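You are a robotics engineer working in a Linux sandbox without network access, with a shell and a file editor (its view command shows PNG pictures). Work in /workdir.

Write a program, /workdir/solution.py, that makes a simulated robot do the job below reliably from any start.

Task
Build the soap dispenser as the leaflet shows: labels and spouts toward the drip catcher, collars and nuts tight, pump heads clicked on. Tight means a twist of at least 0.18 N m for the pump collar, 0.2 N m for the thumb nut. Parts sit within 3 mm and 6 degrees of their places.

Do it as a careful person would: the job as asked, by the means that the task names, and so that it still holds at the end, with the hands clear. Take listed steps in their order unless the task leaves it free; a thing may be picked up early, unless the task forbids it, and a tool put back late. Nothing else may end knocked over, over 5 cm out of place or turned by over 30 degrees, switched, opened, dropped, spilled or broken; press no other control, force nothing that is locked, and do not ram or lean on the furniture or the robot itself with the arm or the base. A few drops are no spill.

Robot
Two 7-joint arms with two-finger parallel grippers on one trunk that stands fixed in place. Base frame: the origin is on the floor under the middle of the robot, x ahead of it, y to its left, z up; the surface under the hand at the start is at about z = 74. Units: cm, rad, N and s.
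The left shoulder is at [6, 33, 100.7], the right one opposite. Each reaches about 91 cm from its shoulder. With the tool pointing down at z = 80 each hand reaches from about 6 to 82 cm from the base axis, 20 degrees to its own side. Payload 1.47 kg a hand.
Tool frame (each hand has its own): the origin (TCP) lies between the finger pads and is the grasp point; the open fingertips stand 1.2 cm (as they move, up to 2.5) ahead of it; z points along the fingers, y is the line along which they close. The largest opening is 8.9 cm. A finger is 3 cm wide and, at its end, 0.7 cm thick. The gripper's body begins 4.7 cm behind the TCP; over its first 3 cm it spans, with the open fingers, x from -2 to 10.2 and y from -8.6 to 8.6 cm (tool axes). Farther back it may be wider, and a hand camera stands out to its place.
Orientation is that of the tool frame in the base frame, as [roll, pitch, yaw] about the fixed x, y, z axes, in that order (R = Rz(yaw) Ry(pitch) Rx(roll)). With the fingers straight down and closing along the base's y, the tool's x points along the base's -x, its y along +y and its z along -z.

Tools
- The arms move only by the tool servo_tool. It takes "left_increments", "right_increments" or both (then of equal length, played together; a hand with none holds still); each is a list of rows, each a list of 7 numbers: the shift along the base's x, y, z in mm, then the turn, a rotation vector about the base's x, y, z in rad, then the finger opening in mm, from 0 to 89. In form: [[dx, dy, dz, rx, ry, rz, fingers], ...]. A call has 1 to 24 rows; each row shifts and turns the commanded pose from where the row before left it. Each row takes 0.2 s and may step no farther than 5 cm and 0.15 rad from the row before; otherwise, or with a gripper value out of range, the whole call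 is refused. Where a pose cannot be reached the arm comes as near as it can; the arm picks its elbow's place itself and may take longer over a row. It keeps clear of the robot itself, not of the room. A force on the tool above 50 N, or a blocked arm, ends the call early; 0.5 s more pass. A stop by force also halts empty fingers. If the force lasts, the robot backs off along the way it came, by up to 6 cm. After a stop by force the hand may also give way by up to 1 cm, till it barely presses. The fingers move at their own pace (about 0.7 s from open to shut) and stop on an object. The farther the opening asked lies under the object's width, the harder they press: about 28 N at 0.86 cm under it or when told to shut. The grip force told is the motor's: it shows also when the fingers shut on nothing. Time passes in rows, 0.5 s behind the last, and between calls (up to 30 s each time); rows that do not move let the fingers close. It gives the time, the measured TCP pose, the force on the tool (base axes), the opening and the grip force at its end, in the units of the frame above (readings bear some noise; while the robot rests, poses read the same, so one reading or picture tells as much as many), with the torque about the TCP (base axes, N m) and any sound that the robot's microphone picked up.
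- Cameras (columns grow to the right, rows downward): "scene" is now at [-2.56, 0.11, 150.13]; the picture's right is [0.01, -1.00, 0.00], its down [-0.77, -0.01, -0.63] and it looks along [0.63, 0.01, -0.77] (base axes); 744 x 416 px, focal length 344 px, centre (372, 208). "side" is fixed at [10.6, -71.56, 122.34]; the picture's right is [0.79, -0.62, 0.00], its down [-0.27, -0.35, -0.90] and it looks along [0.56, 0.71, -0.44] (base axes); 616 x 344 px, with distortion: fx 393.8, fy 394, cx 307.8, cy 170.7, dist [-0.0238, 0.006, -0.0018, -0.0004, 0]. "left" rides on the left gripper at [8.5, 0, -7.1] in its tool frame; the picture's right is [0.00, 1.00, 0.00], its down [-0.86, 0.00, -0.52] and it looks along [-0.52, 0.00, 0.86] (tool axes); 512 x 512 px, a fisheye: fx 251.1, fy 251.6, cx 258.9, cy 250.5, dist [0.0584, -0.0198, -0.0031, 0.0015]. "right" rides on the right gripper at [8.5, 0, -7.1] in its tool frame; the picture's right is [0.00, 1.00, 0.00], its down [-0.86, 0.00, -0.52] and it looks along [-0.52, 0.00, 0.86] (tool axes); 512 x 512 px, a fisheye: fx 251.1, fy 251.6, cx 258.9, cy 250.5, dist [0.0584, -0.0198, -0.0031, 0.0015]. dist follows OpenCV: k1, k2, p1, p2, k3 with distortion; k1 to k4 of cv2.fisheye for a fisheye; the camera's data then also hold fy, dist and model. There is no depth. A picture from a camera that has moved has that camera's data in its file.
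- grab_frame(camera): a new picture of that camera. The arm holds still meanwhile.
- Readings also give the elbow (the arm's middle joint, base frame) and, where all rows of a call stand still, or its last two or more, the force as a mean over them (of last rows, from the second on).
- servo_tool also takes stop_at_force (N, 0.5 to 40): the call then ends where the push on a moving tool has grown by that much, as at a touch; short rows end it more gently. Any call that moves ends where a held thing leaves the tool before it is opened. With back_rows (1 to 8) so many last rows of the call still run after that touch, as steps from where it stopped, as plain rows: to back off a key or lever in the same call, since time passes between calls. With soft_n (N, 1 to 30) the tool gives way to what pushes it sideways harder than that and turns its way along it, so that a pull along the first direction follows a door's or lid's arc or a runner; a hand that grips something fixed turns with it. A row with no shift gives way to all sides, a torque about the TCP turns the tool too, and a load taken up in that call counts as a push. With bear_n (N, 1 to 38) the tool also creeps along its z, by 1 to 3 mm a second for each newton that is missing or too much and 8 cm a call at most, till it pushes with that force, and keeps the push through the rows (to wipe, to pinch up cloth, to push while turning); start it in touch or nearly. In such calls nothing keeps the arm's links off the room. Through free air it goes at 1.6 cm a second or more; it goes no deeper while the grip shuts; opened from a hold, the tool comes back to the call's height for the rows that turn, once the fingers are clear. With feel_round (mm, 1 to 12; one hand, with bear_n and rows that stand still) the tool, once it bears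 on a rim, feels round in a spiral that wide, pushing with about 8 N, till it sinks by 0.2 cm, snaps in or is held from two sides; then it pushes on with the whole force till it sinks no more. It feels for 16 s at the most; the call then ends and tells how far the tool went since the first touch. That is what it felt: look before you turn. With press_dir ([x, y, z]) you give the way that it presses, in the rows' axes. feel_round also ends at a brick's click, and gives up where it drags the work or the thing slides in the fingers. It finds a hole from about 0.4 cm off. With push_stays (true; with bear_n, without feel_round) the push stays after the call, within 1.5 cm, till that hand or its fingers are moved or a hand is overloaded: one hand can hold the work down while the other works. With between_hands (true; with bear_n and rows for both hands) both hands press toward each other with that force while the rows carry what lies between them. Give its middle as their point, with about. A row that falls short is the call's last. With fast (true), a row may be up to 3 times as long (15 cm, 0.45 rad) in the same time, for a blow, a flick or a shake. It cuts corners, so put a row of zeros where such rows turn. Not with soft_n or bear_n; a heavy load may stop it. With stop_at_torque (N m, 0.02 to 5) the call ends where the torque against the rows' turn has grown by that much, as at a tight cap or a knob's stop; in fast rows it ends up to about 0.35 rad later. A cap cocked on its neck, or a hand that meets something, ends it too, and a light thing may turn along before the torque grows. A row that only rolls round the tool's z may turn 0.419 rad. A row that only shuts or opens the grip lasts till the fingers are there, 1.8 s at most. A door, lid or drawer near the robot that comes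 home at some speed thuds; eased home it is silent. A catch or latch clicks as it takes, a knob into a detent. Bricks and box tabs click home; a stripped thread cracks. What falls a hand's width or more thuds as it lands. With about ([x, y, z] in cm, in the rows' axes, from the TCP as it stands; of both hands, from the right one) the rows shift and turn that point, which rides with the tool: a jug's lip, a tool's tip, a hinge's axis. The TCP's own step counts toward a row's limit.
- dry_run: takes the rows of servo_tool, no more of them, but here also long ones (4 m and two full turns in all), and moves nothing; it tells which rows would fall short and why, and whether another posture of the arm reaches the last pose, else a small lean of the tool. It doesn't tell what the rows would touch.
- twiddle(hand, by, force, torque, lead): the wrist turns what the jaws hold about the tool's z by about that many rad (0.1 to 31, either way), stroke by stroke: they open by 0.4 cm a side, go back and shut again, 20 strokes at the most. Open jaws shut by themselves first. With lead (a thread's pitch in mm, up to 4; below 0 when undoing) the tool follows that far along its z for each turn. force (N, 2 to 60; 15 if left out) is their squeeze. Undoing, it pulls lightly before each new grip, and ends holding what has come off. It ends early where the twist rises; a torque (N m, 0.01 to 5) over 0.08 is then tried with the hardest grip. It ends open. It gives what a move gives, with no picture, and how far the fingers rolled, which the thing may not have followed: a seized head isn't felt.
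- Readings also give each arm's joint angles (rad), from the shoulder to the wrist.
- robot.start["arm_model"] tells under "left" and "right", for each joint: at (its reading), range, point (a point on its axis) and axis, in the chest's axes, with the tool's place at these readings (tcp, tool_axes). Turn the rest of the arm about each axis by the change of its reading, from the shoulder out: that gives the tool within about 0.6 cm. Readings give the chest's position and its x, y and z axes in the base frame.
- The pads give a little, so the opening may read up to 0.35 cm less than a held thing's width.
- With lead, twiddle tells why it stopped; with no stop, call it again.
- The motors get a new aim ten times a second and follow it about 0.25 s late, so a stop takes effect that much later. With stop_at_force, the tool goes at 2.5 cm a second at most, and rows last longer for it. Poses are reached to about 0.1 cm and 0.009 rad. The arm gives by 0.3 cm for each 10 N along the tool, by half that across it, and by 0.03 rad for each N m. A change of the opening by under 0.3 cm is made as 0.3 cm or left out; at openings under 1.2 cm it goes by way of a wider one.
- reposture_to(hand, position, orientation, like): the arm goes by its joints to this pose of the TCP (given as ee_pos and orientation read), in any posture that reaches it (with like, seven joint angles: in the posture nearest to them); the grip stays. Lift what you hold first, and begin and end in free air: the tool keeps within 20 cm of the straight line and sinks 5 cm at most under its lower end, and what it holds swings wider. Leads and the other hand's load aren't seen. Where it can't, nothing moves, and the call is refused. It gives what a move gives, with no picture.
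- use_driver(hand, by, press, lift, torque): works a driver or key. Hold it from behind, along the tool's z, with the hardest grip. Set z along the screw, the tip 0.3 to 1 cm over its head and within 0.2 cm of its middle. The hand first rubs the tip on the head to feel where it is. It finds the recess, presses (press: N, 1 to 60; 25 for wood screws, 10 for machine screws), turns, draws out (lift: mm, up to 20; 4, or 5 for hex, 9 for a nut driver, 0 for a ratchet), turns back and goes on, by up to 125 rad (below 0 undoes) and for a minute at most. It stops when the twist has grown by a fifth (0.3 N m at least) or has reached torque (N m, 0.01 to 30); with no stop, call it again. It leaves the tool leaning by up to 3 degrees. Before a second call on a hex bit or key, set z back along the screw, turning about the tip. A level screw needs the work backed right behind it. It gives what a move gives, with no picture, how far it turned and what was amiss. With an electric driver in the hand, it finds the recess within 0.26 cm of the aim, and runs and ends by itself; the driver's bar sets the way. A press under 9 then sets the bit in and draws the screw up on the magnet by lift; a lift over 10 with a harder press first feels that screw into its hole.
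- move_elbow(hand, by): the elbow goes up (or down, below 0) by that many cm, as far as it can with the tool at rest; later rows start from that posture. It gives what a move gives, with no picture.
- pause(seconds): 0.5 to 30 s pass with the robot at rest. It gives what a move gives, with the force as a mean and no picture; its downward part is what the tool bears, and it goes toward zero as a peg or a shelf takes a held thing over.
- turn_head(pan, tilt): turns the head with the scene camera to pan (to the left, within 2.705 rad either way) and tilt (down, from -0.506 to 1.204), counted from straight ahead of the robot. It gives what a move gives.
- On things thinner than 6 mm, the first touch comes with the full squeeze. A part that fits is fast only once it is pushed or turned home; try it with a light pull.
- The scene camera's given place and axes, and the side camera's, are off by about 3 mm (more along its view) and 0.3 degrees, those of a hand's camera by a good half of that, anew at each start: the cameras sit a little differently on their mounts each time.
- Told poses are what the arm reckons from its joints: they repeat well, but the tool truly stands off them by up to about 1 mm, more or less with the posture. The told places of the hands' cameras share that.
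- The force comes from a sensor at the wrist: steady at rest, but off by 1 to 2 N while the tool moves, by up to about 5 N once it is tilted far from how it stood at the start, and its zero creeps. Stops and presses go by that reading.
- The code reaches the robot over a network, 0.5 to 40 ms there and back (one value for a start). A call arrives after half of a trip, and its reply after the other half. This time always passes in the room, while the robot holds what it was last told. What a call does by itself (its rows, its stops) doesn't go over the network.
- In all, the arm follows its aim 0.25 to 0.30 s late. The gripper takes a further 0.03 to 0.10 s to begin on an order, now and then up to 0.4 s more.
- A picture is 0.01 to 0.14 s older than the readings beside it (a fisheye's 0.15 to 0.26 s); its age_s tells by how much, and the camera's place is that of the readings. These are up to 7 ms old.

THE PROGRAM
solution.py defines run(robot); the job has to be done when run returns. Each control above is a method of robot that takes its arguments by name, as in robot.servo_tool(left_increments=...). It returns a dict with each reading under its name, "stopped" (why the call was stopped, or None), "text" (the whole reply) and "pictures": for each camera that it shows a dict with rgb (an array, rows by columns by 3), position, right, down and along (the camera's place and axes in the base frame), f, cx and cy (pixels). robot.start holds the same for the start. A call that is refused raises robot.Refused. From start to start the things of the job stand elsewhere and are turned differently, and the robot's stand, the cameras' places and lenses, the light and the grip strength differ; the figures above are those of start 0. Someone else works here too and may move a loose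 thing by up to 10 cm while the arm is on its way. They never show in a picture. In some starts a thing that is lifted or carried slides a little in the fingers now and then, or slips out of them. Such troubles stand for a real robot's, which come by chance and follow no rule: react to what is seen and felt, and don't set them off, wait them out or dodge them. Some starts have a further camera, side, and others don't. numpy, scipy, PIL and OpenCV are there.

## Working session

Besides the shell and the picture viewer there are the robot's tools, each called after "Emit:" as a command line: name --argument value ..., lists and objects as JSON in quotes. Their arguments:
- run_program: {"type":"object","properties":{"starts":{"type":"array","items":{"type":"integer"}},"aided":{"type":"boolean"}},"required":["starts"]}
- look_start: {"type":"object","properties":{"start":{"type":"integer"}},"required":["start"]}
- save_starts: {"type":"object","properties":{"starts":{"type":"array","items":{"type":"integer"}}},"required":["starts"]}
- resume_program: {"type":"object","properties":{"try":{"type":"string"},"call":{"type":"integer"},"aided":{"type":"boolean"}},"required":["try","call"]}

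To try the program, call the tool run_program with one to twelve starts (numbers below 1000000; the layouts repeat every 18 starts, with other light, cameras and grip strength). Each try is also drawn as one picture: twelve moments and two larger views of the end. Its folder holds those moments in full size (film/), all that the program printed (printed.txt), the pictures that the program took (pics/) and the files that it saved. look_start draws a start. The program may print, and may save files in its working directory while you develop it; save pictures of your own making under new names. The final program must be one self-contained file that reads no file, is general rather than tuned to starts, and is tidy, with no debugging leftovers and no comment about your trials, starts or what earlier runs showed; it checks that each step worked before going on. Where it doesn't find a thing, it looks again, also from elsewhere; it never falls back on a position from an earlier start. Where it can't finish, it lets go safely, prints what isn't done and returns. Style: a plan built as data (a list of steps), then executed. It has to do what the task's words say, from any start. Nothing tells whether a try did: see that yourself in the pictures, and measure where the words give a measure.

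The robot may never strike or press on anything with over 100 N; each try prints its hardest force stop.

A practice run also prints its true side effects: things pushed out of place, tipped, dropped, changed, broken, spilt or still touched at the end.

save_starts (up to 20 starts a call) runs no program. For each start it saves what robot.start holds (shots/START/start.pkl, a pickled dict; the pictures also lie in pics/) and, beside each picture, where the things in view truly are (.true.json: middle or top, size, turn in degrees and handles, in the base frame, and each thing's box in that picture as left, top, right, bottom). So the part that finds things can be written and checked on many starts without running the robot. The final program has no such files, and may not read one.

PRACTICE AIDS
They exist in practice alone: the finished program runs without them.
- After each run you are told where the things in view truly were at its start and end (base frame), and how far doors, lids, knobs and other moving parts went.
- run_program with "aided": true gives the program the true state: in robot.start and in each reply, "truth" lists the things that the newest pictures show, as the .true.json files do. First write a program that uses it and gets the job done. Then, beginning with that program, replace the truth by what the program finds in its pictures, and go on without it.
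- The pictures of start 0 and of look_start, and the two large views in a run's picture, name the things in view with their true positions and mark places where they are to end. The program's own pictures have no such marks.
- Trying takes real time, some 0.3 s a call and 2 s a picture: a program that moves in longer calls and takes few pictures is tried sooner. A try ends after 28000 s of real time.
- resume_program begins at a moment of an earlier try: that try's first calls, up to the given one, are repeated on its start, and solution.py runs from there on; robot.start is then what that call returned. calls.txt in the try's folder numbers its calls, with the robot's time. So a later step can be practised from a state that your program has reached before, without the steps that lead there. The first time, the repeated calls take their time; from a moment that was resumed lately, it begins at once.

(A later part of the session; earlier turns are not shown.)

```bash
cd /workdir && cat src/j_job.py src/k_main.py
```

```text
# ---------------------------------------------------------------- doing the work

@dataclass(frozen=True)
class Place:
    """Where a part's foot first comes to rest, in the frame of the dispenser's base."""
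    name: str
    kind: Kind
    x: float
    y: float
    z: float
    on: "Place" = None         # the part it goes onto, if not the base
    sink: float = 0.0          # how much lower it sits once screwed or clicked home
    lead: float = 0.0          # its thread's pitch
    torque: float = 0.0
    push: float = 0.0


@dataclass
class Hold:
    """A thing in a hand."""
    arm: Arm
    thing: Thing
    pose: np.ndarray           # in the tool frame
    origin: np.ndarray         # where it was picked up
    clear: float               # the height of the tool at which the thing is free to move sideways


STOCK = (("shampoo", SHAMPOO, 1), ("conditioner", CONDITIONER, 1), ("body wash", BODY_WASH, 1),
         ("lock bar", BAR, 1), ("drip catcher", CATCHER, 1), ("pump tube", TUBE, 3),
         ("thumb nut", NUT, 2), ("pump head", HEAD, 3), ("pump collar", COLLAR, 3))
STATIONS = (("left", 68, 34), ("left", 44, 12), ("right", 60, -30), ("right", 68, -2))
MORE_STATIONS = (("right", 42, -10), ("right", 45, -45), ("right", 75, -35),
                 ("left", 76, 12), ("left", 76, 48), ("left", 46, 46))
PARKED = {hand: tool_pose((42, 46 * SIDE[hand], 106, 0, rad(15), 0)) for hand in HANDS}
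ATTEMPTS = 10


class Builder:
    def __init__(self, robot):
        self.robot, self.world = robot, World()
        readings = {key: value for key, value in robot.start.items() if key != "pictures"}
        self.arms = {hand: Arm(robot, hand, readings) for hand in HANDS}
        self.active = self.hold = self.base = None
        self.built = {}

    # ---- getting about

    def go(self, arm, goal):
        skin, things = hand_skin(round(max(arm.opening, arm.width), 1)), self.world.things
        if self.hold:
            skin = np.vstack([skin, apply(self.hold.pose, self.hold.thing.kind.shape.skin)])
            things = self.world.others(self.hold.thing)
        states = route(arm.hand, arm.state, tool_state(goal, easy_heading(arm.hand, goal[:3, 3])), skin, things)
        if states is None:
            raise Setback("no clear way there")
        arm.follow(states, 3.0 if self.hold else 4.0)

    def unwind(self, arm):
        with suppress(FellShort):
            self.go(arm, PARKED[arm.hand])
        if arm.pose[2, 3] > TABLE + 28:
            arm.unwind(PARKED[arm.hand])

    def travel(self, arm, goal):
        try:
            self.go(arm, goal)
        except FellShort:
            self.unwind(arm)
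            self.go(arm, goal)

    def park(self, arm):
        arm.opening = WIDE_OPEN if arm.aim[2, 3] > 95 else arm.opening
        self.travel(arm, PARKED[arm.hand])

    def use(self, hand):
        arm = self.arms[hand]
        if self.active not in (None, arm):
            self.park(self.active)
        self.active = arm
        if arm.wound_up:
            self.unwind(arm)
        return arm

    def nearer_hand(self, point):
        return min(HANDS, key=lambda hand: np.linalg.norm(point[:2] - SHOULDER[hand][:2])
                   - (8 if self.arms[hand] is self.active else 0))

    def has_room(self, pose):
        return gaps(apply(pose, hand_skin(WIDE_OPEN)), self.world.things).min() >= 2

    # ---- looking

    def look_from(self, hand, pose):
        arm = self.use(hand)
        with suppress(FellShort):
            self.travel(arm, pose)
        if arm.opening < WIDE_OPEN:
            arm.grip(WIDE_OPEN)
        return arm.look()

    def peek(self, eye, hand=None, swing=0.0):
        """A picture from as near to this point as the hand gets with room to spare."""
        hand = hand or self.nearer_hand(eye)
        reach = np.linalg.norm(eye[:2] - SHOULDER[hand][:2])
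        lean = 0.0 if swing else np.interp(reach, (35, 60, 80), np.radians((12, 26, 32)))
        pose = tool_pose((0, 0, 0, outward(hand, eye) + swing, lean, 0))
        pose = in_reach(hand, shifted(pose, eye - pose[:3, :3] @ CAMERA))
        while not self.has_room(pose):
            pose = in_reach(hand, shifted(pose, (-1, 0, 1)))
        return self.look_from(hand, pose)

    def look_round(self, stations):
        return [(hand, self.peek(np.array([x, y, 114.0]), hand)) for hand, x, y in stations]

    def survey(self):
        """Find the base, true up the hands' cameras on it, and find all the parts."""
        for arm in self.arms.values():
            self.park(arm)
        self.robot.turn_head(pan=0.05, tilt=0.88)
        scene = View(self.robot.grab_frame(camera="scene")["pictures"]["scene"])
        seen = [(hand, arm.look()) for hand, arm in self.arms.items()] + self.look_round(STATIONS)
        world, stations = self.world, list(MORE_STATIONS)

        def discover(name, kind, count, area=BENCH, yaws=None):
            while not world.discover(name, kind, count, [scene, *(view for _, view in seen)], area, yaws):
                if not stations:
                    return False
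                seen.extend(self.look_round([stations.pop(0) for _ in range(3)]))
            return True

        facing_robot = np.radians(np.arange(-45, 45.1, 1.5))
        if not discover("base", BASE, 1, yaws=facing_robot):
            raise Setback("the base isn't to be seen")
        self.base = world.of(BASE)[0]
        discover("leaflet", LEAFLET, 1, around(shifted(self.base.pose, (22, 0, 0)), 22), facing_robot)
        close = [(hand, self.peek(apply(self.base.pose, (-3.5, 0, height)) + out * heading(
                     outward(hand, self.base.pose[:3, 3]) + swing), hand, swing))
                 for hand in ("right", "left")
                 for swing, out, height in ((0, 0, 30), (rad(-75), 0, 26), (rad(75), 0, 26))]
        self.base.pose, mounts = calibrate(self.base.pose, close)
        seen += close
        for hand, view in seen:
            self.arms[hand].mount = mounts[hand]
            view.remount(mounts[hand])
        discover("tray", TRAY, 1)
        for name, kind, count in STOCK:
            if kind in (NUT, HEAD, COLLAR) and world.of(TRAY):
                world.discover(name, kind, count, [view for _, view in seen], around(world.of(TRAY)[0].pose, 15))
            if not discover(name, kind, count):
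                raise Setback(f"a {name} isn't to be seen")
        first, last = max(((a.pose, b.pose) for a in world.of(TUBE) for b in world.of(TUBE)), key=lambda p: apart(*p))
        middle, row = (first + last)[:3, 3] / 2, (first - last)[:3, 3]
        world.things.append(Thing("rack", RACK, upright(*middle[:2], TABLE, bearing(row) + math.pi / 2), False))
        for kind in BOTTLES:
            world.read_label(world.of(kind)[0], [scene, *(view for _, view in seen)])

    def seek(self, thing):
        """Look for a thing that isn't where it was: over that place, round about it, then everywhere."""
        views, (x, y, z) = [], thing.pose[:3, 3]
        for dx, dy in ((-2, 0), (-6, 13), (-6, -13)):
            views.append(self.peek(np.array([x + dx, y + dy, TABLE + 33])))
            if z > TABLE + 1 and self.world.pin(thing, views[-1]):
                return
            if self.world.refind(thing, views, around(thing.pose, 17)):
                return
        views += [view for _, view in self.look_round(STATIONS + MORE_STATIONS)]
        if not self.world.refind(thing, views, BENCH):
            raise Setback(f"the {thing.name} isn't to be seen")

    def find_label(self, thing):
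        """Look at a bottle from one side after another; tells whether it is plain where its label is."""
        middle, options = thing.pose[:3, 3] + 5 * UP, []
        for way in np.radians(np.arange(0, 360, 22.5)):
            eye = middle + 17 * heading(yaw_of(thing.pose) + way) + 21 * UP
            sides = self.world.sides_in_sight(thing, eye)
            for hand in HANDS:
                cost, pose = viewpoint(hand, eye, middle)
                if cost < 8 and self.has_room(pose):
                    options.append((sides, cost, hand, pose))
        views, wanted = [], np.array([1.5, 1, 1, 1])
        while options and len(views) < 6:
            gains = [sides @ wanted - 0.15 * cost + 0.2 * (self.arms[hand] is self.active)
                     for sides, cost, hand, _ in options]
            sides, _, hand, pose = options.pop(np.argmax(gains))
            views.append(self.look_from(hand, pose))
            if self.world.missing(thing, views[-1]):
                thing.sure = False
                raise Setback(f"the {thing.name} has been moved")
            if self.world.read_label(thing, views):
                return True
            wanted = wanted * (1 - 0.8 * sides)
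            wanted /= wanted.max()
        return False

    def confirm(self, thing, view):
        """Make sure that a thing stands where it was put, looking twice more if need be."""
        for dx, dy in ((-6, 0), (-3, 7), (None, None)):
            mark, _, pose = self.world.check(thing, view)
            if mark > STILL_THERE and apart(pose, thing.pose) < 0.8:
                return pose
            if dx is not None:
                view = self.peek(thing.pose[:3, 3] + (dx, dy, thing.kind.shape.height + 17))
        thing.sure = False
        raise Setback(f"the {thing.name} didn't stay where it was put")

    # ---- picking up and setting down

    def grasp(self, thing, leg):
        arm, handling, planned = self.use(leg.hand), HANDLING[thing.kind], thing.pose
        thing.tried.append(leg)
        arm.opening = handling.opening
        self.travel(arm, shifted(planned @ leg.grasp, HOVER * UP))
        view = arm.look()
        self.world.pin(thing, view)
        self.world.watch(view, thing)
        expected, tool = thing.pose, thing.pose @ leg.grasp
        if (not thing.sure or apart(expected, planned) > 1 or turn_between(expected, planned)[2] ** 2 > 0.03
                or np.isinf(crowding(tool, HOVER, handling.opening, self.world.others(thing)))):
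            raise Setback("things have moved")

        def require(fine, trouble):
            thing.sure = fine
            if not fine:
                raise Setback(trouble)

        def shows_within(distance):
            return self.world.pin(thing, arm.look(), 0.01) and apart(thing.pose, expected) < distance

        arm.glide(shifted(tool, (HOVER - 1) * UP))
        require(arm.lower(tool, 6) < 0.35, "the fingers met something on the way down")
        require(shows_within(0.5), "it has been moved")
        arm.grip(0)
        require(abs(arm.width - handling.width) < 0.25, "the fingers didn't shut on it")
        require(shows_within(0.8), "it doesn't sit right in the fingers")
        self.hold = Hold(arm, thing, inverse(arm.pose) @ thing.pose, thing.pose, tool[2, 3] + HOVER)

    def pick(self, thing, leg):
        self.grasp(thing, leg)
        self.hold.arm.rise(HOVER, pace=1.5)
        self.hold.pose = self.hold.pose @ HANDLING[thing.kind].sag(leg.grasp)

    def follow_slide(self, view):
        """Take note if the held thing has slid down in the fingers; gives by how much."""
        hold = self.hold
        slide = sinking(hold.thing.kind, view.tool @ hold.pose, view)
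        slide *= slide > 0.25
        hold.thing.pose = shifted(view.tool @ hold.pose, -slide * UP)
        hold.pose = inverse(view.tool) @ hold.thing.pose
        return slide

    def stand_off(self, entry):
        """A pose near the entry from which the camera sees the seat past the held thing."""
        hold, handling = self.hold, HANDLING[self.hold.thing.kind]
        skin = np.vstack([hand_skin(handling.width), apply(hold.pose, hold.thing.kind.shape.skin)])
        back = -handling.standoff * heading(tool_state(entry, 0)[3])
        for shift in (back, back + 2 * UP, back / 2, back + 5 * UP):
            pose = shifted(entry, shift)
            if (np.isfinite(strain(hold.arm.hand, pose))
                    and gaps(apply(pose, skin), self.world.others(hold.thing)).min() > 1):
                return pose
        return entry

    def feel_for_seat(self, tool, spread):
        """Search round a spot where the held thing has come to rest too high; gives how high it ends."""
        arm, thing = self.hold.arm, self.hold.thing
        if not thing.part.period:
            arm.press(8, 3, feel_round=3)
            return arm.lower(shifted(arm.pose, (tool - arm.pose)[2, 3] * UP), 4, 0.3)
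        for way in np.radians((0, 180, 90, 270, 45, 225, 135, 315)):
            spot, over = shifted(tool, spread * heading(yaw_of(self.base.pose) + way)), (arm.pose - tool)[2, 3]
            arm.play([shifted(arm.pose, 0.6 * UP)] + 3 * [shifted(spot, (over + 0.6) * UP)], stop_at_force=5)
            over = arm.lower(spot, 5, 0.9)
            if over <= HANDLING[thing.kind].slack:
                break
        return over

    def set_down(self, goal, height, bed=None):
        """Bring the held thing down from this height onto its goal, which lies on the bed if one is given."""
        hold, arm, slack = self.hold, self.hold.arm, HANDLING[self.hold.thing.kind].slack
        for spread in (0.17, 0.32):
            self.travel(arm, self.stand_off(shifted(goal @ inverse(hold.pose), height * UP)))
            view = arm.look()
            self.follow_slide(view)
            tool = (self.world.shift_of(bed, view) if bed else np.eye(4)) @ goal @ inverse(hold.pose)
            self.travel(arm, shifted(tool, height * UP))
            hold.clear = tool[2, 3] + height
            over = arm.lower(tool, 5, 0.9)
            if slack < over < slack + 1.2:
                slide = self.follow_slide(arm.look())
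                over, tool = over - slide, shifted(tool, slide * UP)
            if over > slack and bed:
                over = self.feel_for_seat(tool, spread)
            if -0.6 < over <= slack:
                return
            arm.rise(height - over)
        raise Setback(f"the {hold.thing.name} doesn't go down to its seat")

    def let_go(self, pose):
        """Open the hand, lift it clear and see that the thing stays at the pose."""
        arm, thing, opening = self.hold.arm, self.hold.thing, HANDLING[self.hold.thing.kind].opening
        self.hold = None
        thing.settle(pose)
        arm.grip(opening)
        self.back_off(arm)
        thing.pose = self.confirm(thing, arm.look())

    def back_off(self, arm):
        arm.glide(shifted(arm.aim, 2 * UP), leaned_out(arm.hand, shifted(arm.aim, HOVER * UP)), pace=2)

    def move_aside(self, thing, leg):
        self.pick(thing, leg)
        self.set_down(leg.goal, 4)
        thing.tried = []
        self.let_go(leg.goal)

    def recover(self, setback):
        """Leave the hand empty and clear, ready for another go."""
        hold, arm = self.hold, self.active
        if hold and isinstance(setback, Dropped):
            self.hold, hold.thing.sure = None, False
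            hold.thing.pose = upright(*(arm.pose @ hold.pose)[:2, 3], TABLE)
        elif hold and not arm.pull(max(0.5, hold.clear - arm.pose[2, 3]), 8):
            self.set_down(hold.origin, HOVER)
            self.let_go(hold.origin)
            return
        elif hold:
            self.hold, hold.thing.sure = None, False
        if arm and arm.opening == 0:
            arm.grip(arm.width + 1.5)
        if arm and gaps(apply(arm.aim, hand_skin(round(arm.opening, 1))), self.world.things).min() < 2:
            self.back_off(arm)

    def persist(self, action):
        """Repeat the action till it says that it is done, recovering from each setback."""
        setback = None
        for _ in range(ATTEMPTS):
            try:
                if setback:
                    self.recover(setback)
                setback = None
                if action():
                    return
            except Setback as error:
                print(f"  again: {error}")
                setback = error
        raise setback or Setback("too many attempts")

    # ---- the steps

    def goal(self, place):
        return self.base.pose @ upright(place.x, place.y, place.z)

    def loose_parts(self, kind):
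        """The parts of this kind that are still to be built in, with all loose things found again."""
        for thing in self.world.things:
            if thing.loose and not thing.sure:
                self.seek(thing)
        parts = [thing for thing in self.world.of(kind) if thing.loose]
        for thing in parts:
            if thing.kind in BOTTLES and not thing.faced and not self.find_label(thing):
                leg = Planner(thing, self.world.others(thing)).aside()
                if leg:
                    self.move_aside(thing, leg)
                raise Setback(f"the label of the {thing.name} wasn't to be seen")
        return parts

    def make_room(self, thing, goal):
        """Set aside the nearest loose thing, if the loose things are what keeps the hands off this one."""
        others = self.world.others(thing)
        near = [other for other in others
                if other.loose and apart(other.pose, thing.pose) < thing.radius + other.radius + 10]
        if Planner(thing, [other for other in others if other not in near]).toward(goal):
            for other in sorted(near, key=lambda other: apart(other.pose, thing.pose)):
                leg = Planner(other, self.world.others(other), avoid=thing).aside()
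                if leg:
                    return self.move_aside(other, leg)
        raise Setback(f"no hand gets at the {thing.name}")

    def keep_in_reach(self, place, earlier):
        """Set a part aside now if the earlier places, once filled, would shut it in."""
        thing, goal = self.loose_parts(place.kind)[0], self.goal(place)
        then = [other for other in self.world.others(thing) if other.kind not in {p.kind for p in earlier}]
        if Planner(thing, then + [Thing(p.name, p.kind, self.goal(p)) for p in earlier]).toward(goal):
            return True
        leg = Planner(thing, self.world.others(thing)).aside()
        if leg:
            self.move_aside(thing, leg)
        else:
            self.make_room(thing, goal)
        return False

    def put(self, place):
        """Move a part one leg toward its place; tells whether it is there."""
        goal, parts = self.goal(place), self.loose_parts(place.kind)
        legs = [(leg, thing) for thing in parts if (leg := Planner(thing, self.world.others(thing)).toward(goal))]
        if not legs:
            self.make_room(parts[0], goal)
            return False
        leg, thing = min(legs, key=lambda option: option[0].cost)
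        if not leg.last:
            self.move_aside(thing, leg)
            return False
        self.pick(thing, leg)
        self.set_down(leg.goal, HANDLING[thing.kind].entry, self.built.get(place.on, self.base))
        if place.push:
            self.click_on(place)
        sunk = -place.sink * UP * bool(place.push)
        self.let_go(shifted(leg.goal, sunk))
        if thing.kind in BOTTLES:
            thing.faced = False
            if not self.find_label(thing) or abs(wrap(yaw_of(thing.pose) - yaw_of(goal))) > rad(45):
                raise Setback(f"the label of the {thing.name} doesn't face the drip catcher")
        thing.pose = upright(*goal[:3, 3] + sunk, yaw_of(thing.pose))
        thing.loose, self.built[place] = False, thing
        return True

    def aim_spout(self, place):
        """Turn a clicked-on head till its spout points at the drip catcher."""
        thing, goal = self.built[place], shifted(self.goal(place), -place.sink * UP)
        if abs(wrap(yaw_of(thing.pose) - yaw_of(goal))) < rad(3):
            return True
        leg = Planner(thing, self.world.others(thing)).direct(goal[None])
        if not leg:
            raise Setback(f"no hand gets at the {place.name}")
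        self.grasp(thing, leg)
        self.hold.arm.glide(upright(*thing.pose[:3, 3], yaw_of(goal)) @ inverse(self.hold.pose), pace=0.5)
        self.let_go(goal)
        return False

    def click_on(self, place):
        arm, home = self.hold.arm, self.goal(place)[2, 3] - place.sink
        for force in (place.push, place.push + 6):
            arm.press(force)
            if "snap" in arm.heard or "click" in arm.heard or (arm.pose @ self.hold.pose)[2, 3] < home + 0.1:
                return
        raise Setback(f"the {place.name} doesn't click on")

    def tighten(self, place):
        """Screw down a part that rests on its thread, till the twist asked for."""
        thing, opening = self.built[place], HANDLING[place.kind].opening
        needed = 2 * math.pi * place.sink / place.lead
        hand = min(HANDS, key=lambda hand: from_above(hand, thing, 0)[2, 2] - 1e-5 * (self.arms[hand] is self.active))
        arm, yaw = self.use(hand), outward(hand, thing.pose[:3, 3])
        arm.opening = opening
        self.travel(arm, from_above(hand, thing, yaw, HOVER))
        thing.pose = self.confirm(thing, arm.look())
        arm, arm.opening = self.use(hand), opening
        self.travel(arm, from_above(hand, thing, yaw, 4))
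        if arm.lower(from_above(hand, thing, yaw), 6) > 0.35:
            raise Setback("the fingers met something on the way down")

        def screw(by, **options):
            rolled, why = arm.twiddle(by=by, lead=math.copysign(10 * place.lead, by), **options)
            thing.screwed = max(0.0, thing.screwed + math.copysign(rolled, by))
            thing.pose[2, 3] = self.goal(place)[2, 3] - place.sink * min(1.0, thing.screwed / needed)
            return why

        spell = 4.2 if arm.aim[2, 2] > -math.cos(rad(1.2)) else 15      # a leaning hand drifts off the axis
        for _ in range(math.ceil(2 * needed / spell)):
            why = screw(spell, torque=place.torque)
            if why:
                break
            arm.glide(from_above(hand, thing, arm.state[3]), pace=0.5)
        if "torque" not in why:
            raise Setback(f"the {place.name} doesn't come tight: {why or 'it turns freely'}")
        if thing.screwed < 0.75 * needed:
            screw(-min(thing.screwed + 1, 30))
            arm.opening = 0
            arm.lower(from_above(hand, thing, arm.state[3]), 3)
            raise Setback(f"the {place.name} went on askew")
        self.back_off(arm)
        thing.pose = shifted(self.goal(place), -place.sink * UP)
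        self.confirm(thing, arm.look())
        return True

    def stand_clear(self):
        """Put down what is held, as well as can be, and take both hands away."""
        for action in (lambda: self.recover(Setback()), lambda: self.active and self.park(self.active)):
            try:
                action()
            except (Setback, self.robot.Refused) as error:
                print(f"  while clearing: {error}")
                if self.hold:
                    arm, self.hold = self.hold.arm, None
                    arm.lower(shifted(arm.aim, (TABLE + 2 - arm.aim[2, 3]) * UP), 4)
                    arm.grip(arm.width + 1.5)
                    self.back_off(arm)


# ---------------------------------------------------------------- the plan

@dataclass(frozen=True)
class Step:
    title: str
    action: object
    arguments: tuple


def make_plan():
    """The leaflet's steps in their order. The base, its first, already stands on the table."""
    rows = (("shampoo", SHAMPOO, PITCH), ("conditioner", CONDITIONER, 0.0), ("body wash", BODY_WASH, -PITCH))
    catcher = Place("drip catcher", CATCHER, WELL_X, 0, POCKET_FLOOR)
    bottles = [Place(f"{name} bottle", kind, 0, y, POCKET_FLOOR) for name, kind, y in rows]
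    tubes = [Place(f"{name} tube", TUBE, 0, y, 2.7, bottle) for (name, _, y), bottle in zip(rows, bottles)]
    collars = [Place(f"{name} collar", COLLAR, 0, y, 11.6, tube, sink=0.6, lead=0.3, torque=0.25)
               for (name, _, y), tube in zip(rows, tubes)]
    bar = Place("lock bar", BAR, 0, 0, 10.55)
    nuts = [Place(f"{side} thumb nut", NUT, 0, SIDE[side] * POST_Y, 12.0, sink=0.6, lead=0.1, torque=0.28)
            for side in ("right", "left")]
    heads = [Place(f"{name} head", HEAD, 0, y, 15.5, tube, sink=0.55, push=22)
             for (name, _, y), tube in zip(rows, tubes)]
    places = [catcher, *bottles, *tubes, *collars, bar, *nuts, *heads]

    plan = [Step(f"keep the {place.name} in reach", Builder.keep_in_reach, (place, places[:places.index(place)]))
            for place in (bar, *bottles[1:])]
    for place in places:
        plan.append(Step(f"put the {place.name} in place", Builder.put, (place,)))
        if place.push:
            plan.append(Step(f"aim the spout of the {place.name}", Builder.aim_spout, (place,)))
        if place.torque:
            plan.append(Step(f"tighten the {place.name}", Builder.tighten, (place,)))
    return plan


def run(robot):
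    builder, plan, done = Builder(robot), make_plan(), 0
    try:
        builder.survey()
        for step in plan:
            print(step.title)
            builder.persist(lambda: step.action(builder, *step.arguments))
            done += 1
    except (Setback, robot.Refused) as error:
        print(f"Stopped: {error}")
    builder.stand_clear()
    print("The dispenser is built." if done == len(plan) else
          "Not done: " + "; ".join(step.title for step in plan[done:]))
```

```bash
cd /workdir && cat ed.py && cat drop.py && cat mock.py && cat debug.py && cat slips.py
```

```text
def sub(p,a,b):
    import glob
    p=glob.glob(f'/workdir/src/{p}_*.py')[0] if len(p)==1 else p
    s=open(p).read(); assert s.count(a)==1,(p,a[:60],s.count(a)); open(p,'w').write(s.replace(a,b))
def between(p,a,z,b):
    """replace from the start of a up to (not including) z"""
    import glob
    p=glob.glob(f'/workdir/src/{p}_*.py')[0] if len(p)==1 else p
    s=open(p).read(); assert s.count(a)==1,(p,a[:60],s.count(a)); i=s.index(a); j=s.index(z,i+1) if z else len(s)
    open(p,'w').write(s[:i]+b+s[j:])
def _nt(b, place): return True
Builder.tighten = _nt
_DROPPED = set(); _pick0 = Builder.pick
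def _pick(b, thing, leg):
    _pick0(b, thing, leg); key = 'bottle' if thing.part in BOTTLES else thing.part
    if key in _DROPPED or key not in ('bottle', TUBE): return
    _DROPPED.add(key); arm = b.hold.arm; rng = np.random.default_rng(int(abs(arm.aim[0, 3]) * 1000))
    poses, costs = Planner(thing, b.world.others(thing)).free_spots(); costs = costs + rng.uniform(0, 1, len(costs)) + [9 * np.isinf(strain(arm.hand, p @ leg.grasp)) + min(9, strain(arm.hand, p @ leg.grasp)) for p in poses]
    spot = poses[costs.argmin()]; b.travel(arm, shifted(spot @ leg.grasp, 3 * UP))
    way = rng.uniform(0, 6.28); arm.glide(moved(arm.aim, np.r_[0, 0, 0, rad(32 if key == 'bottle' else 15) * heading(way)]))
    arm.grip(WIDE_OPEN); arm.rise(8); raise Dropped('test drop')
Builder.pick = _pick
_mp = make_plan
def make_plan(): return [s for s in _mp() if not any(w in s.title for w in ('collar', 'nut', 'head', 'put the lock'))]
"""Kinematic dry run of the planner on the 18 layouts (perception replaced by truth)."""
import glob,pickle,json,sys,time,traceback
exec(''.join(open(f).read() for f in sorted(glob.glob('/workdir/src/[a-k]_*.py'))))
np.set_printoptions(precision=2,suppress=True,linewidth=200)
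FIX=pickle.load(open('fixed.pkl','rb')); FIX[13]['leaflet']=upright(82,5,74)
def tpose(t):
    x,y,_=t['centre']; z=t['foot_top_z'][0]; yaw=rad(t['yaw']+90)
    if 'head' in t['name']: x,y=x+2*math.cos(yaw),y+2*math.sin(yaw)
    return upright(x,y,z,yaw)
def layout(s):
    T={}
    for f in glob.glob(f'shots/{s}/pics/*.true.json'):
        for t in json.load(open(f))['things']: T[(t['name'],tuple(t['centre']))]=t
    return list(T.values())
def world_of(s):
    w=World()
    for n,k in (('base',BASE),('leaflet',LEAFLET),('tray',TRAY)): w.things.append(Thing(n,k,FIX[s][n],False))
    for name,kind,count in STOCK:
        for t in layout(s):
            if name in t['name']: w.things.append(Thing(name,kind,tpose(t),faced=True))
        assert len(w.of(kind))==count,(s,name)
    first,last=max(((a.pose,b.pose) for a in w.of(TUBE) for b in w.of(TUBE)),key=lambda p:apart(*p))
    middle,row=(first+last)[:3,3]/2,(first-last)[:3,3]
    w.things.append(Thing('rack',RACK,upright(*middle[:2],TABLE,bearing(row)+math.pi/2),False))
    return w
class Robot:
    class Refused(Exception): pass
    def __init__(s,n):
        s.start=pickle.load(open(f'shots/{n}/start.pkl','rb')); s.r={k:v for k,v in s.start.items() if k!='pictures'}; s.rows=0; s.calls=0; s.b=None; s.minroom=9
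    def servo_tool(s,**k):
        h='left' if 'left_increments' in k else 'right'; rows=k[h+'_increments']; assert 1<=len(rows)<=24
        P=frame(s.r[h+'_ee_pos'],Rotation.from_euler('xyz',s.r[h+'_orientation']).as_matrix()); P=s.b.arms[h].aim
        for r in rows:
            assert np.linalg.norm(r[:3])<=50 and np.linalg.norm(r[3:6])<=0.15 and 0<=r[6]<=89,r
            P=moved(P,np.r_[np.array(r[:3])/10,r[3:6]])
            if spare_reach(h,P)<0.3: print('   OUT OF REACH',spare_reach(h,P))
            old=s.r[h+'_joint angles'][6]; st=tool_state(P,outward(h,P[:3,3])+SIDE[h]*old)
            j=list(s.r[h+'_joint angles']); j[6]=SIDE[h]*(st[3]-outward(h,P[:3,3])); s.r[h+'_joint angles']=j
            if abs(j[6])>2.85: print('   J7',j[6])
        s.r[h+'_ee_pos']=list(P[:3,3]); s.r[h+'_orientation']=list(Rotation.from_matrix(P[:3,:3]).as_euler('xyz'))
        s.r[h+'_grip_width']=rows[-1][6]/10 if rows[-1][6] else s.width
        s.rows+=len(rows); s.calls+=1
        return {**s.r,'stopped':None,'text':'','heard':'snap'}
    def twiddle(s,**k): return {**s.r,'stopped':'torque','fingers rolled':40}
def fp(p): return f'({p[0,3]:.0f},{p[1,3]:.0f} y{math.degrees(yaw_of(p)):.0f})'
class V:
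    def __init__(s,arm): s.tool=arm.pose
Arm.look=lambda a:V(a)
World.pin=lambda w,t,*v:(setattr(t,'sure',True),True)[1]
World.watch=lambda *a:None
World.screened=lambda w,v,*a:v
World.shift_of=lambda *a:np.eye(4)
Builder.confirm=lambda b,t,v:t.pose
Builder.find_label=lambda b,t:(setattr(t,'faced',True),True)[1]
Arm.wound_up=False
def _fs(b,v): b.hold.thing.pose=v.tool@b.hold.pose; return 0
Builder.follow_slide=_fs
sinking=lambda *a:0
fit=lambda sh,pose,*a:pose
def _lower(a,goal,force,beyond=0): a.glide(goal); return 0.0
Arm.lower=_lower
_pick=Builder.pick
def pick(b,thing,leg):
    b.robot.width=HANDLING[thing.kind].width
    a,c=tool_state(thing.pose@leg.grasp,0),tool_state(leg.goal@leg.grasp,0)
    print(f'   {thing.name} {leg.hand[0]} cost {leg.cost:.1f} {fp(thing.pose)}->{fp(leg.goal)} lean {math.degrees(a[4]):.0f} roll {math.degrees(wrap(a[3]-outward(leg.hand,a))):.0f}->{math.degrees(wrap(c[3]-outward(leg.hand,c))):.0f}','' if leg.last else 'ASIDE') if (VERB or leg.cost>4 or not leg.last) else None
    _pick(b,thing,leg)
Builder.pick=pick
VERB=len(sys.argv)==2
if __name__=='__main__':
  for s in [int(a) for a in sys.argv[1:]]:
    t0=time.process_time(); r=Robot(s); b=Builder(r); r.b=b; b.world=world_of(s); b.base=b.world.of(BASE)[0]; print('== start',s)
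    try:
        for arm in b.arms.values():
            b.park(arm)
        for step in make_plan():
            t=time.process_time()
            b.persist(lambda: step.action(b,*step.arguments))
            if time.process_time()-t>8: print('   slow',step.title,round(time.process_time()-t))
        b.stand_clear()
    except Exception as e: print(step.title); traceback.print_exc(limit=-2,file=sys.stdout)
    print('   rows',r.rows,'calls',r.calls,'cpu',round(time.process_time()-t0),flush=True)


# ================= DEBUG ADD-ON =================
import pickle as _pk, time as _tm, traceback as _tb, builtins as _bi
np.set_printoptions(precision=2, suppress=True, linewidth=200)
_LOG = open('log.txt', 'w'); _S = dict(n=0, truth=None, b=None, calls=0)
_KN = {v: k for k, v in list(globals().items()) if isinstance(v, Kind)}
_KN.update({v: f'FALLEN[{_KN[k]}]' for k, v in FALLEN.items()})
def _log(*a): _bi.print(*a, file=_LOG, flush=True)
def _clock(): return _S['b'].arms['left'].readings['clock'] if _S['b'] else 0
def print(*a):
    _log(f'## {_clock()}', *a)
    if not str(a[0]).startswith(('put', 'keep', 'tighten', 'aim', '  rolled')):
        if a[0] != _S.get('last'): _bi.print(_clock(), _S.get('step'), a[0][:90])
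        _S['last'] = a[0]
    elif a[0][0] != ' ': _S['step'] = a[0]
def _fp(p): return f'({p[0,3]:.2f},{p[1,3]:.2f},{p[2,3]:.2f} y{math.degrees(yaw_of(p)):.1f} t{math.degrees(math.acos(min(1,abs(p[2,2])))):.1f})'
class _Robot:
    def __init__(s, r): s._r = r; s.start = r.start; s.Refused = r.Refused
    def __getattr__(s, name):
        def call(**k):
            rep = getattr(s._r, name)(**k); _S['calls'] += 1
            if name == 'grab_frame':
                _S['truth'] = rep.get('truth'); _S['n'] += 1; b = _S['b']; pic = rep['pictures'][k['camera']]
                arm = b.arms.get(k['camera'])
                _pk.dump(dict(pic={**pic, 'rgb': cv2.imencode('.png', np.asarray(pic['rgb']))[1]}, tool=arm and arm.pose, width=arm and arm.width, mount=arm and arm.mount, truth=rep.get('truth'),
                              things=[(t.name, _KN[t.kind], t.pose, t.loose, t.sure) for t in b.world.things],
                              hold=b.hold and (b.hold.thing.name, b.hold.pose, None)), open(f'v{_S["n"]:03d}.pkl', 'wb'))
                _log(f'[{_S["calls"]}] look v{_S["n"]:03d} {k["camera"]}')
            elif name != 'turn_head':
                h = k.get('hand') or ('left' if 'left_increments' in k else 'right'); rows = k.get(h + '_increments', []); k = {a: b for a, b in k.items() if a not in ('position', 'orientation', 'like')}
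                f = lambda v: ','.join(f'{x:g}' for x in v)
                st = tool_state(frame(rep[h + '_ee_pos'], Rotation.from_euler('xyz', rep[h + '_orientation']).as_matrix()), 0)
                extra = [l[:150] for l in rep['text'].split('\n') if not l.startswith(('left_', 'right_', 'chest', 'head pan', 'clock', 'left joints', 'right joints', 'stops so far'))]
                extra = [l.replace("the force on the tool changed by as much as was asked", 'TOUCH').split('; the commanded')[0] for l in extra]
                j = rep[h + '_joint angles']
                _log(f'[{_S["calls"]}] {rep["clock"]} {h[0]} {name[:5]} n{len(rows)}', ' '.join(f'{a[:4]}={b:.3g}' for a, b in k.items() if 'incr' not in a and a not in ('hand', 'press_dir')), 'p', f(rep[h + '_ee_pos']), 'a', f(np.degrees(st[3:]).round(1)),
                     'F', f(rep[h + '_ft_force']), 'w', rep[h + '_grip_width'], 'j', f(np.round(j, 1)), 'e', round(rep[h + '_elbow'][2]), *extra)
            return rep
        return call
def _true(thing):
    T = [t for t in _S['truth'] or [] if thing.name.split()[-1] in t['name']]
    if not T: return ''
    t = min(T, key=lambda t: math.hypot(t['centre'][0] - thing.pose[0, 3], t['centre'][1] - thing.pose[1, 3]))
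    return f"TRUE {t['centre'][:2]} z{t['foot_top_z']} y{(t['yaw'] + 270) % 360 - 180} t{t['tilt']}"
def _wrap(owner, name, after):
    old = getattr(owner, name) if owner else globals()[name]
    def new(*a, **k):
        t = _tm.process_time(); out = old(*a, **k); after(out, _tm.process_time() - t, *a, **k); return out
    setattr(owner, name, new) if owner else globals().__setitem__(name, new)
_ex0 = examine
_wrap(None, 'examine', lambda o, t, kind, *a: _S.__setitem__('ex', o))
_wrap(World, 'pin', lambda o, t, w, th, *v: _log(f'   pin {th.name} {o} m{_S["ex"][0]:.2f} s{_S["ex"][1]:.2f}', _fp(_S['ex'][2]), _true(th)))
_wrap(World, 'refind', lambda o, t, w, th, *a: _log(f'   refind {th.name} {o} {"FALLEN" if th.kind.standing else ""} {t:.0f}s', _fp(th.pose), _true(th)))
_wrap(World, 'read_label', lambda o, t, w, th, *a: _log(f'   label {th.name} {o}', _fp(th.pose), _true(th)))
_wrap(World, 'discover', lambda o, t, w, n, kind, *a, **k: _log(f'   discover {n} {o} {t:.1f}s', *[_fp(x.pose) for x in w.of(kind)]))
_wrap(Builder, 'confirm', lambda o, t, b, th, v: _log(f'   confirm {th.name} m{_S["ex"][0]:.2f} s{_S["ex"][1]:.2f}', _fp(th.pose), '->', _fp(o), _true(th)))
def _based(o, t, b, th, v):
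    m, sh, p = _ex0(BASE, b.base.pose, b.world.screened(v, BASE, b.base.pose, b.base)); _log(f'   base m{m:.2f} s{sh:.2f}', _fp(p))
_wrap(Builder, 'confirm', _based)
_wrap(Planner, 'toward', lambda o, t, p, g: _log(f'   plan {p.thing.name} {t:.1f}s', o and f'{o.cost:.1f} {o.hand[0]} {o.last} {_fp(o.goal)} {np.degrees(tool_state(p.thing.pose @ o.grasp, 0)[3:]).round()} {np.degrees(tool_state(o.goal @ o.grasp, 0)[3]):.0f}'))
_wrap(None, 'calibrate', lambda o, t, *a: _log('   calibrate', _fp(o[0]), *[(h, m[:3, 3], Rotation.from_matrix(m[:3, :3]).as_rotvec() * 1000) for h, m in o[1].items()]))
_wrap(None, 'sinking', lambda o, t, kind, *a: _log(f'   sinking {_KN[kind]} {o:.2f}'))
_wrap(Builder, 'follow_slide', lambda o, t, b, v: _log('   held', b.hold.thing.name, 'SLID' if o else '', _fp(b.hold.thing.pose), _true(b.hold.thing)))
_wrap(Builder, 'find_label', lambda o, t, b, th: _log(f'   find_label {th.name} {o} {t:.1f}s'))
_wrap(Arm, 'lower', lambda o, t, a, g, *r: _log(f'   lower over {o:.2f} goal', g[:3, 3]))
_bi0 = Builder.__init__
def _init(b, robot): _bi0(b, robot); _S['b'] = b
Builder.__init__ = _init
_run = run
def run(robot):
    try: _run(_Robot(robot))
    except Exception:
        _log(_tb.format_exc()); raise
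    _bi.print('cpu', round(_tm.process_time()))
import glob,re,sys
for run in sys.argv[1:]:
  for d in sorted(glob.glob(f'runs/{int(run):03d}_start*'),key=lambda d:int(d.split('start')[1])):
    L=open(d+'/log.txt').read().split('\n'); n=0; ev=[]; last=None; t=0; lastpin=None
    for i,l in enumerate(L):
        m=re.match(r'\[\d+\] ([\d.]+) ',l)
        if m: t=float(m.group(1))
        if l.startswith('   plan'): pl=True
        m=re.match(r'   pin (.*?) (True|False)',l)
        if m:
            lastpin=m.group(1)
            if 'again: it has been moved' in ''.join(L[i:i+2]) or 'things have moved' in ''.join(L[i:i+4]): ev.append(f'move#{n+1}:{lastpin}')
        if 'held' in l[:8] and last!='h': n+=1; last='h'
        if l.startswith('   pin'): last='p'
        if 'SLID' in l: ev.append(f'slide#{n}:{lastpin}')
        if 'again: it slipped' in l: n+=1; ev.append(f'SLIP#{n}:{lastpin}@{t:.0f}')
    print(run,d.split('start')[1],'lifts',n,*ev)
```

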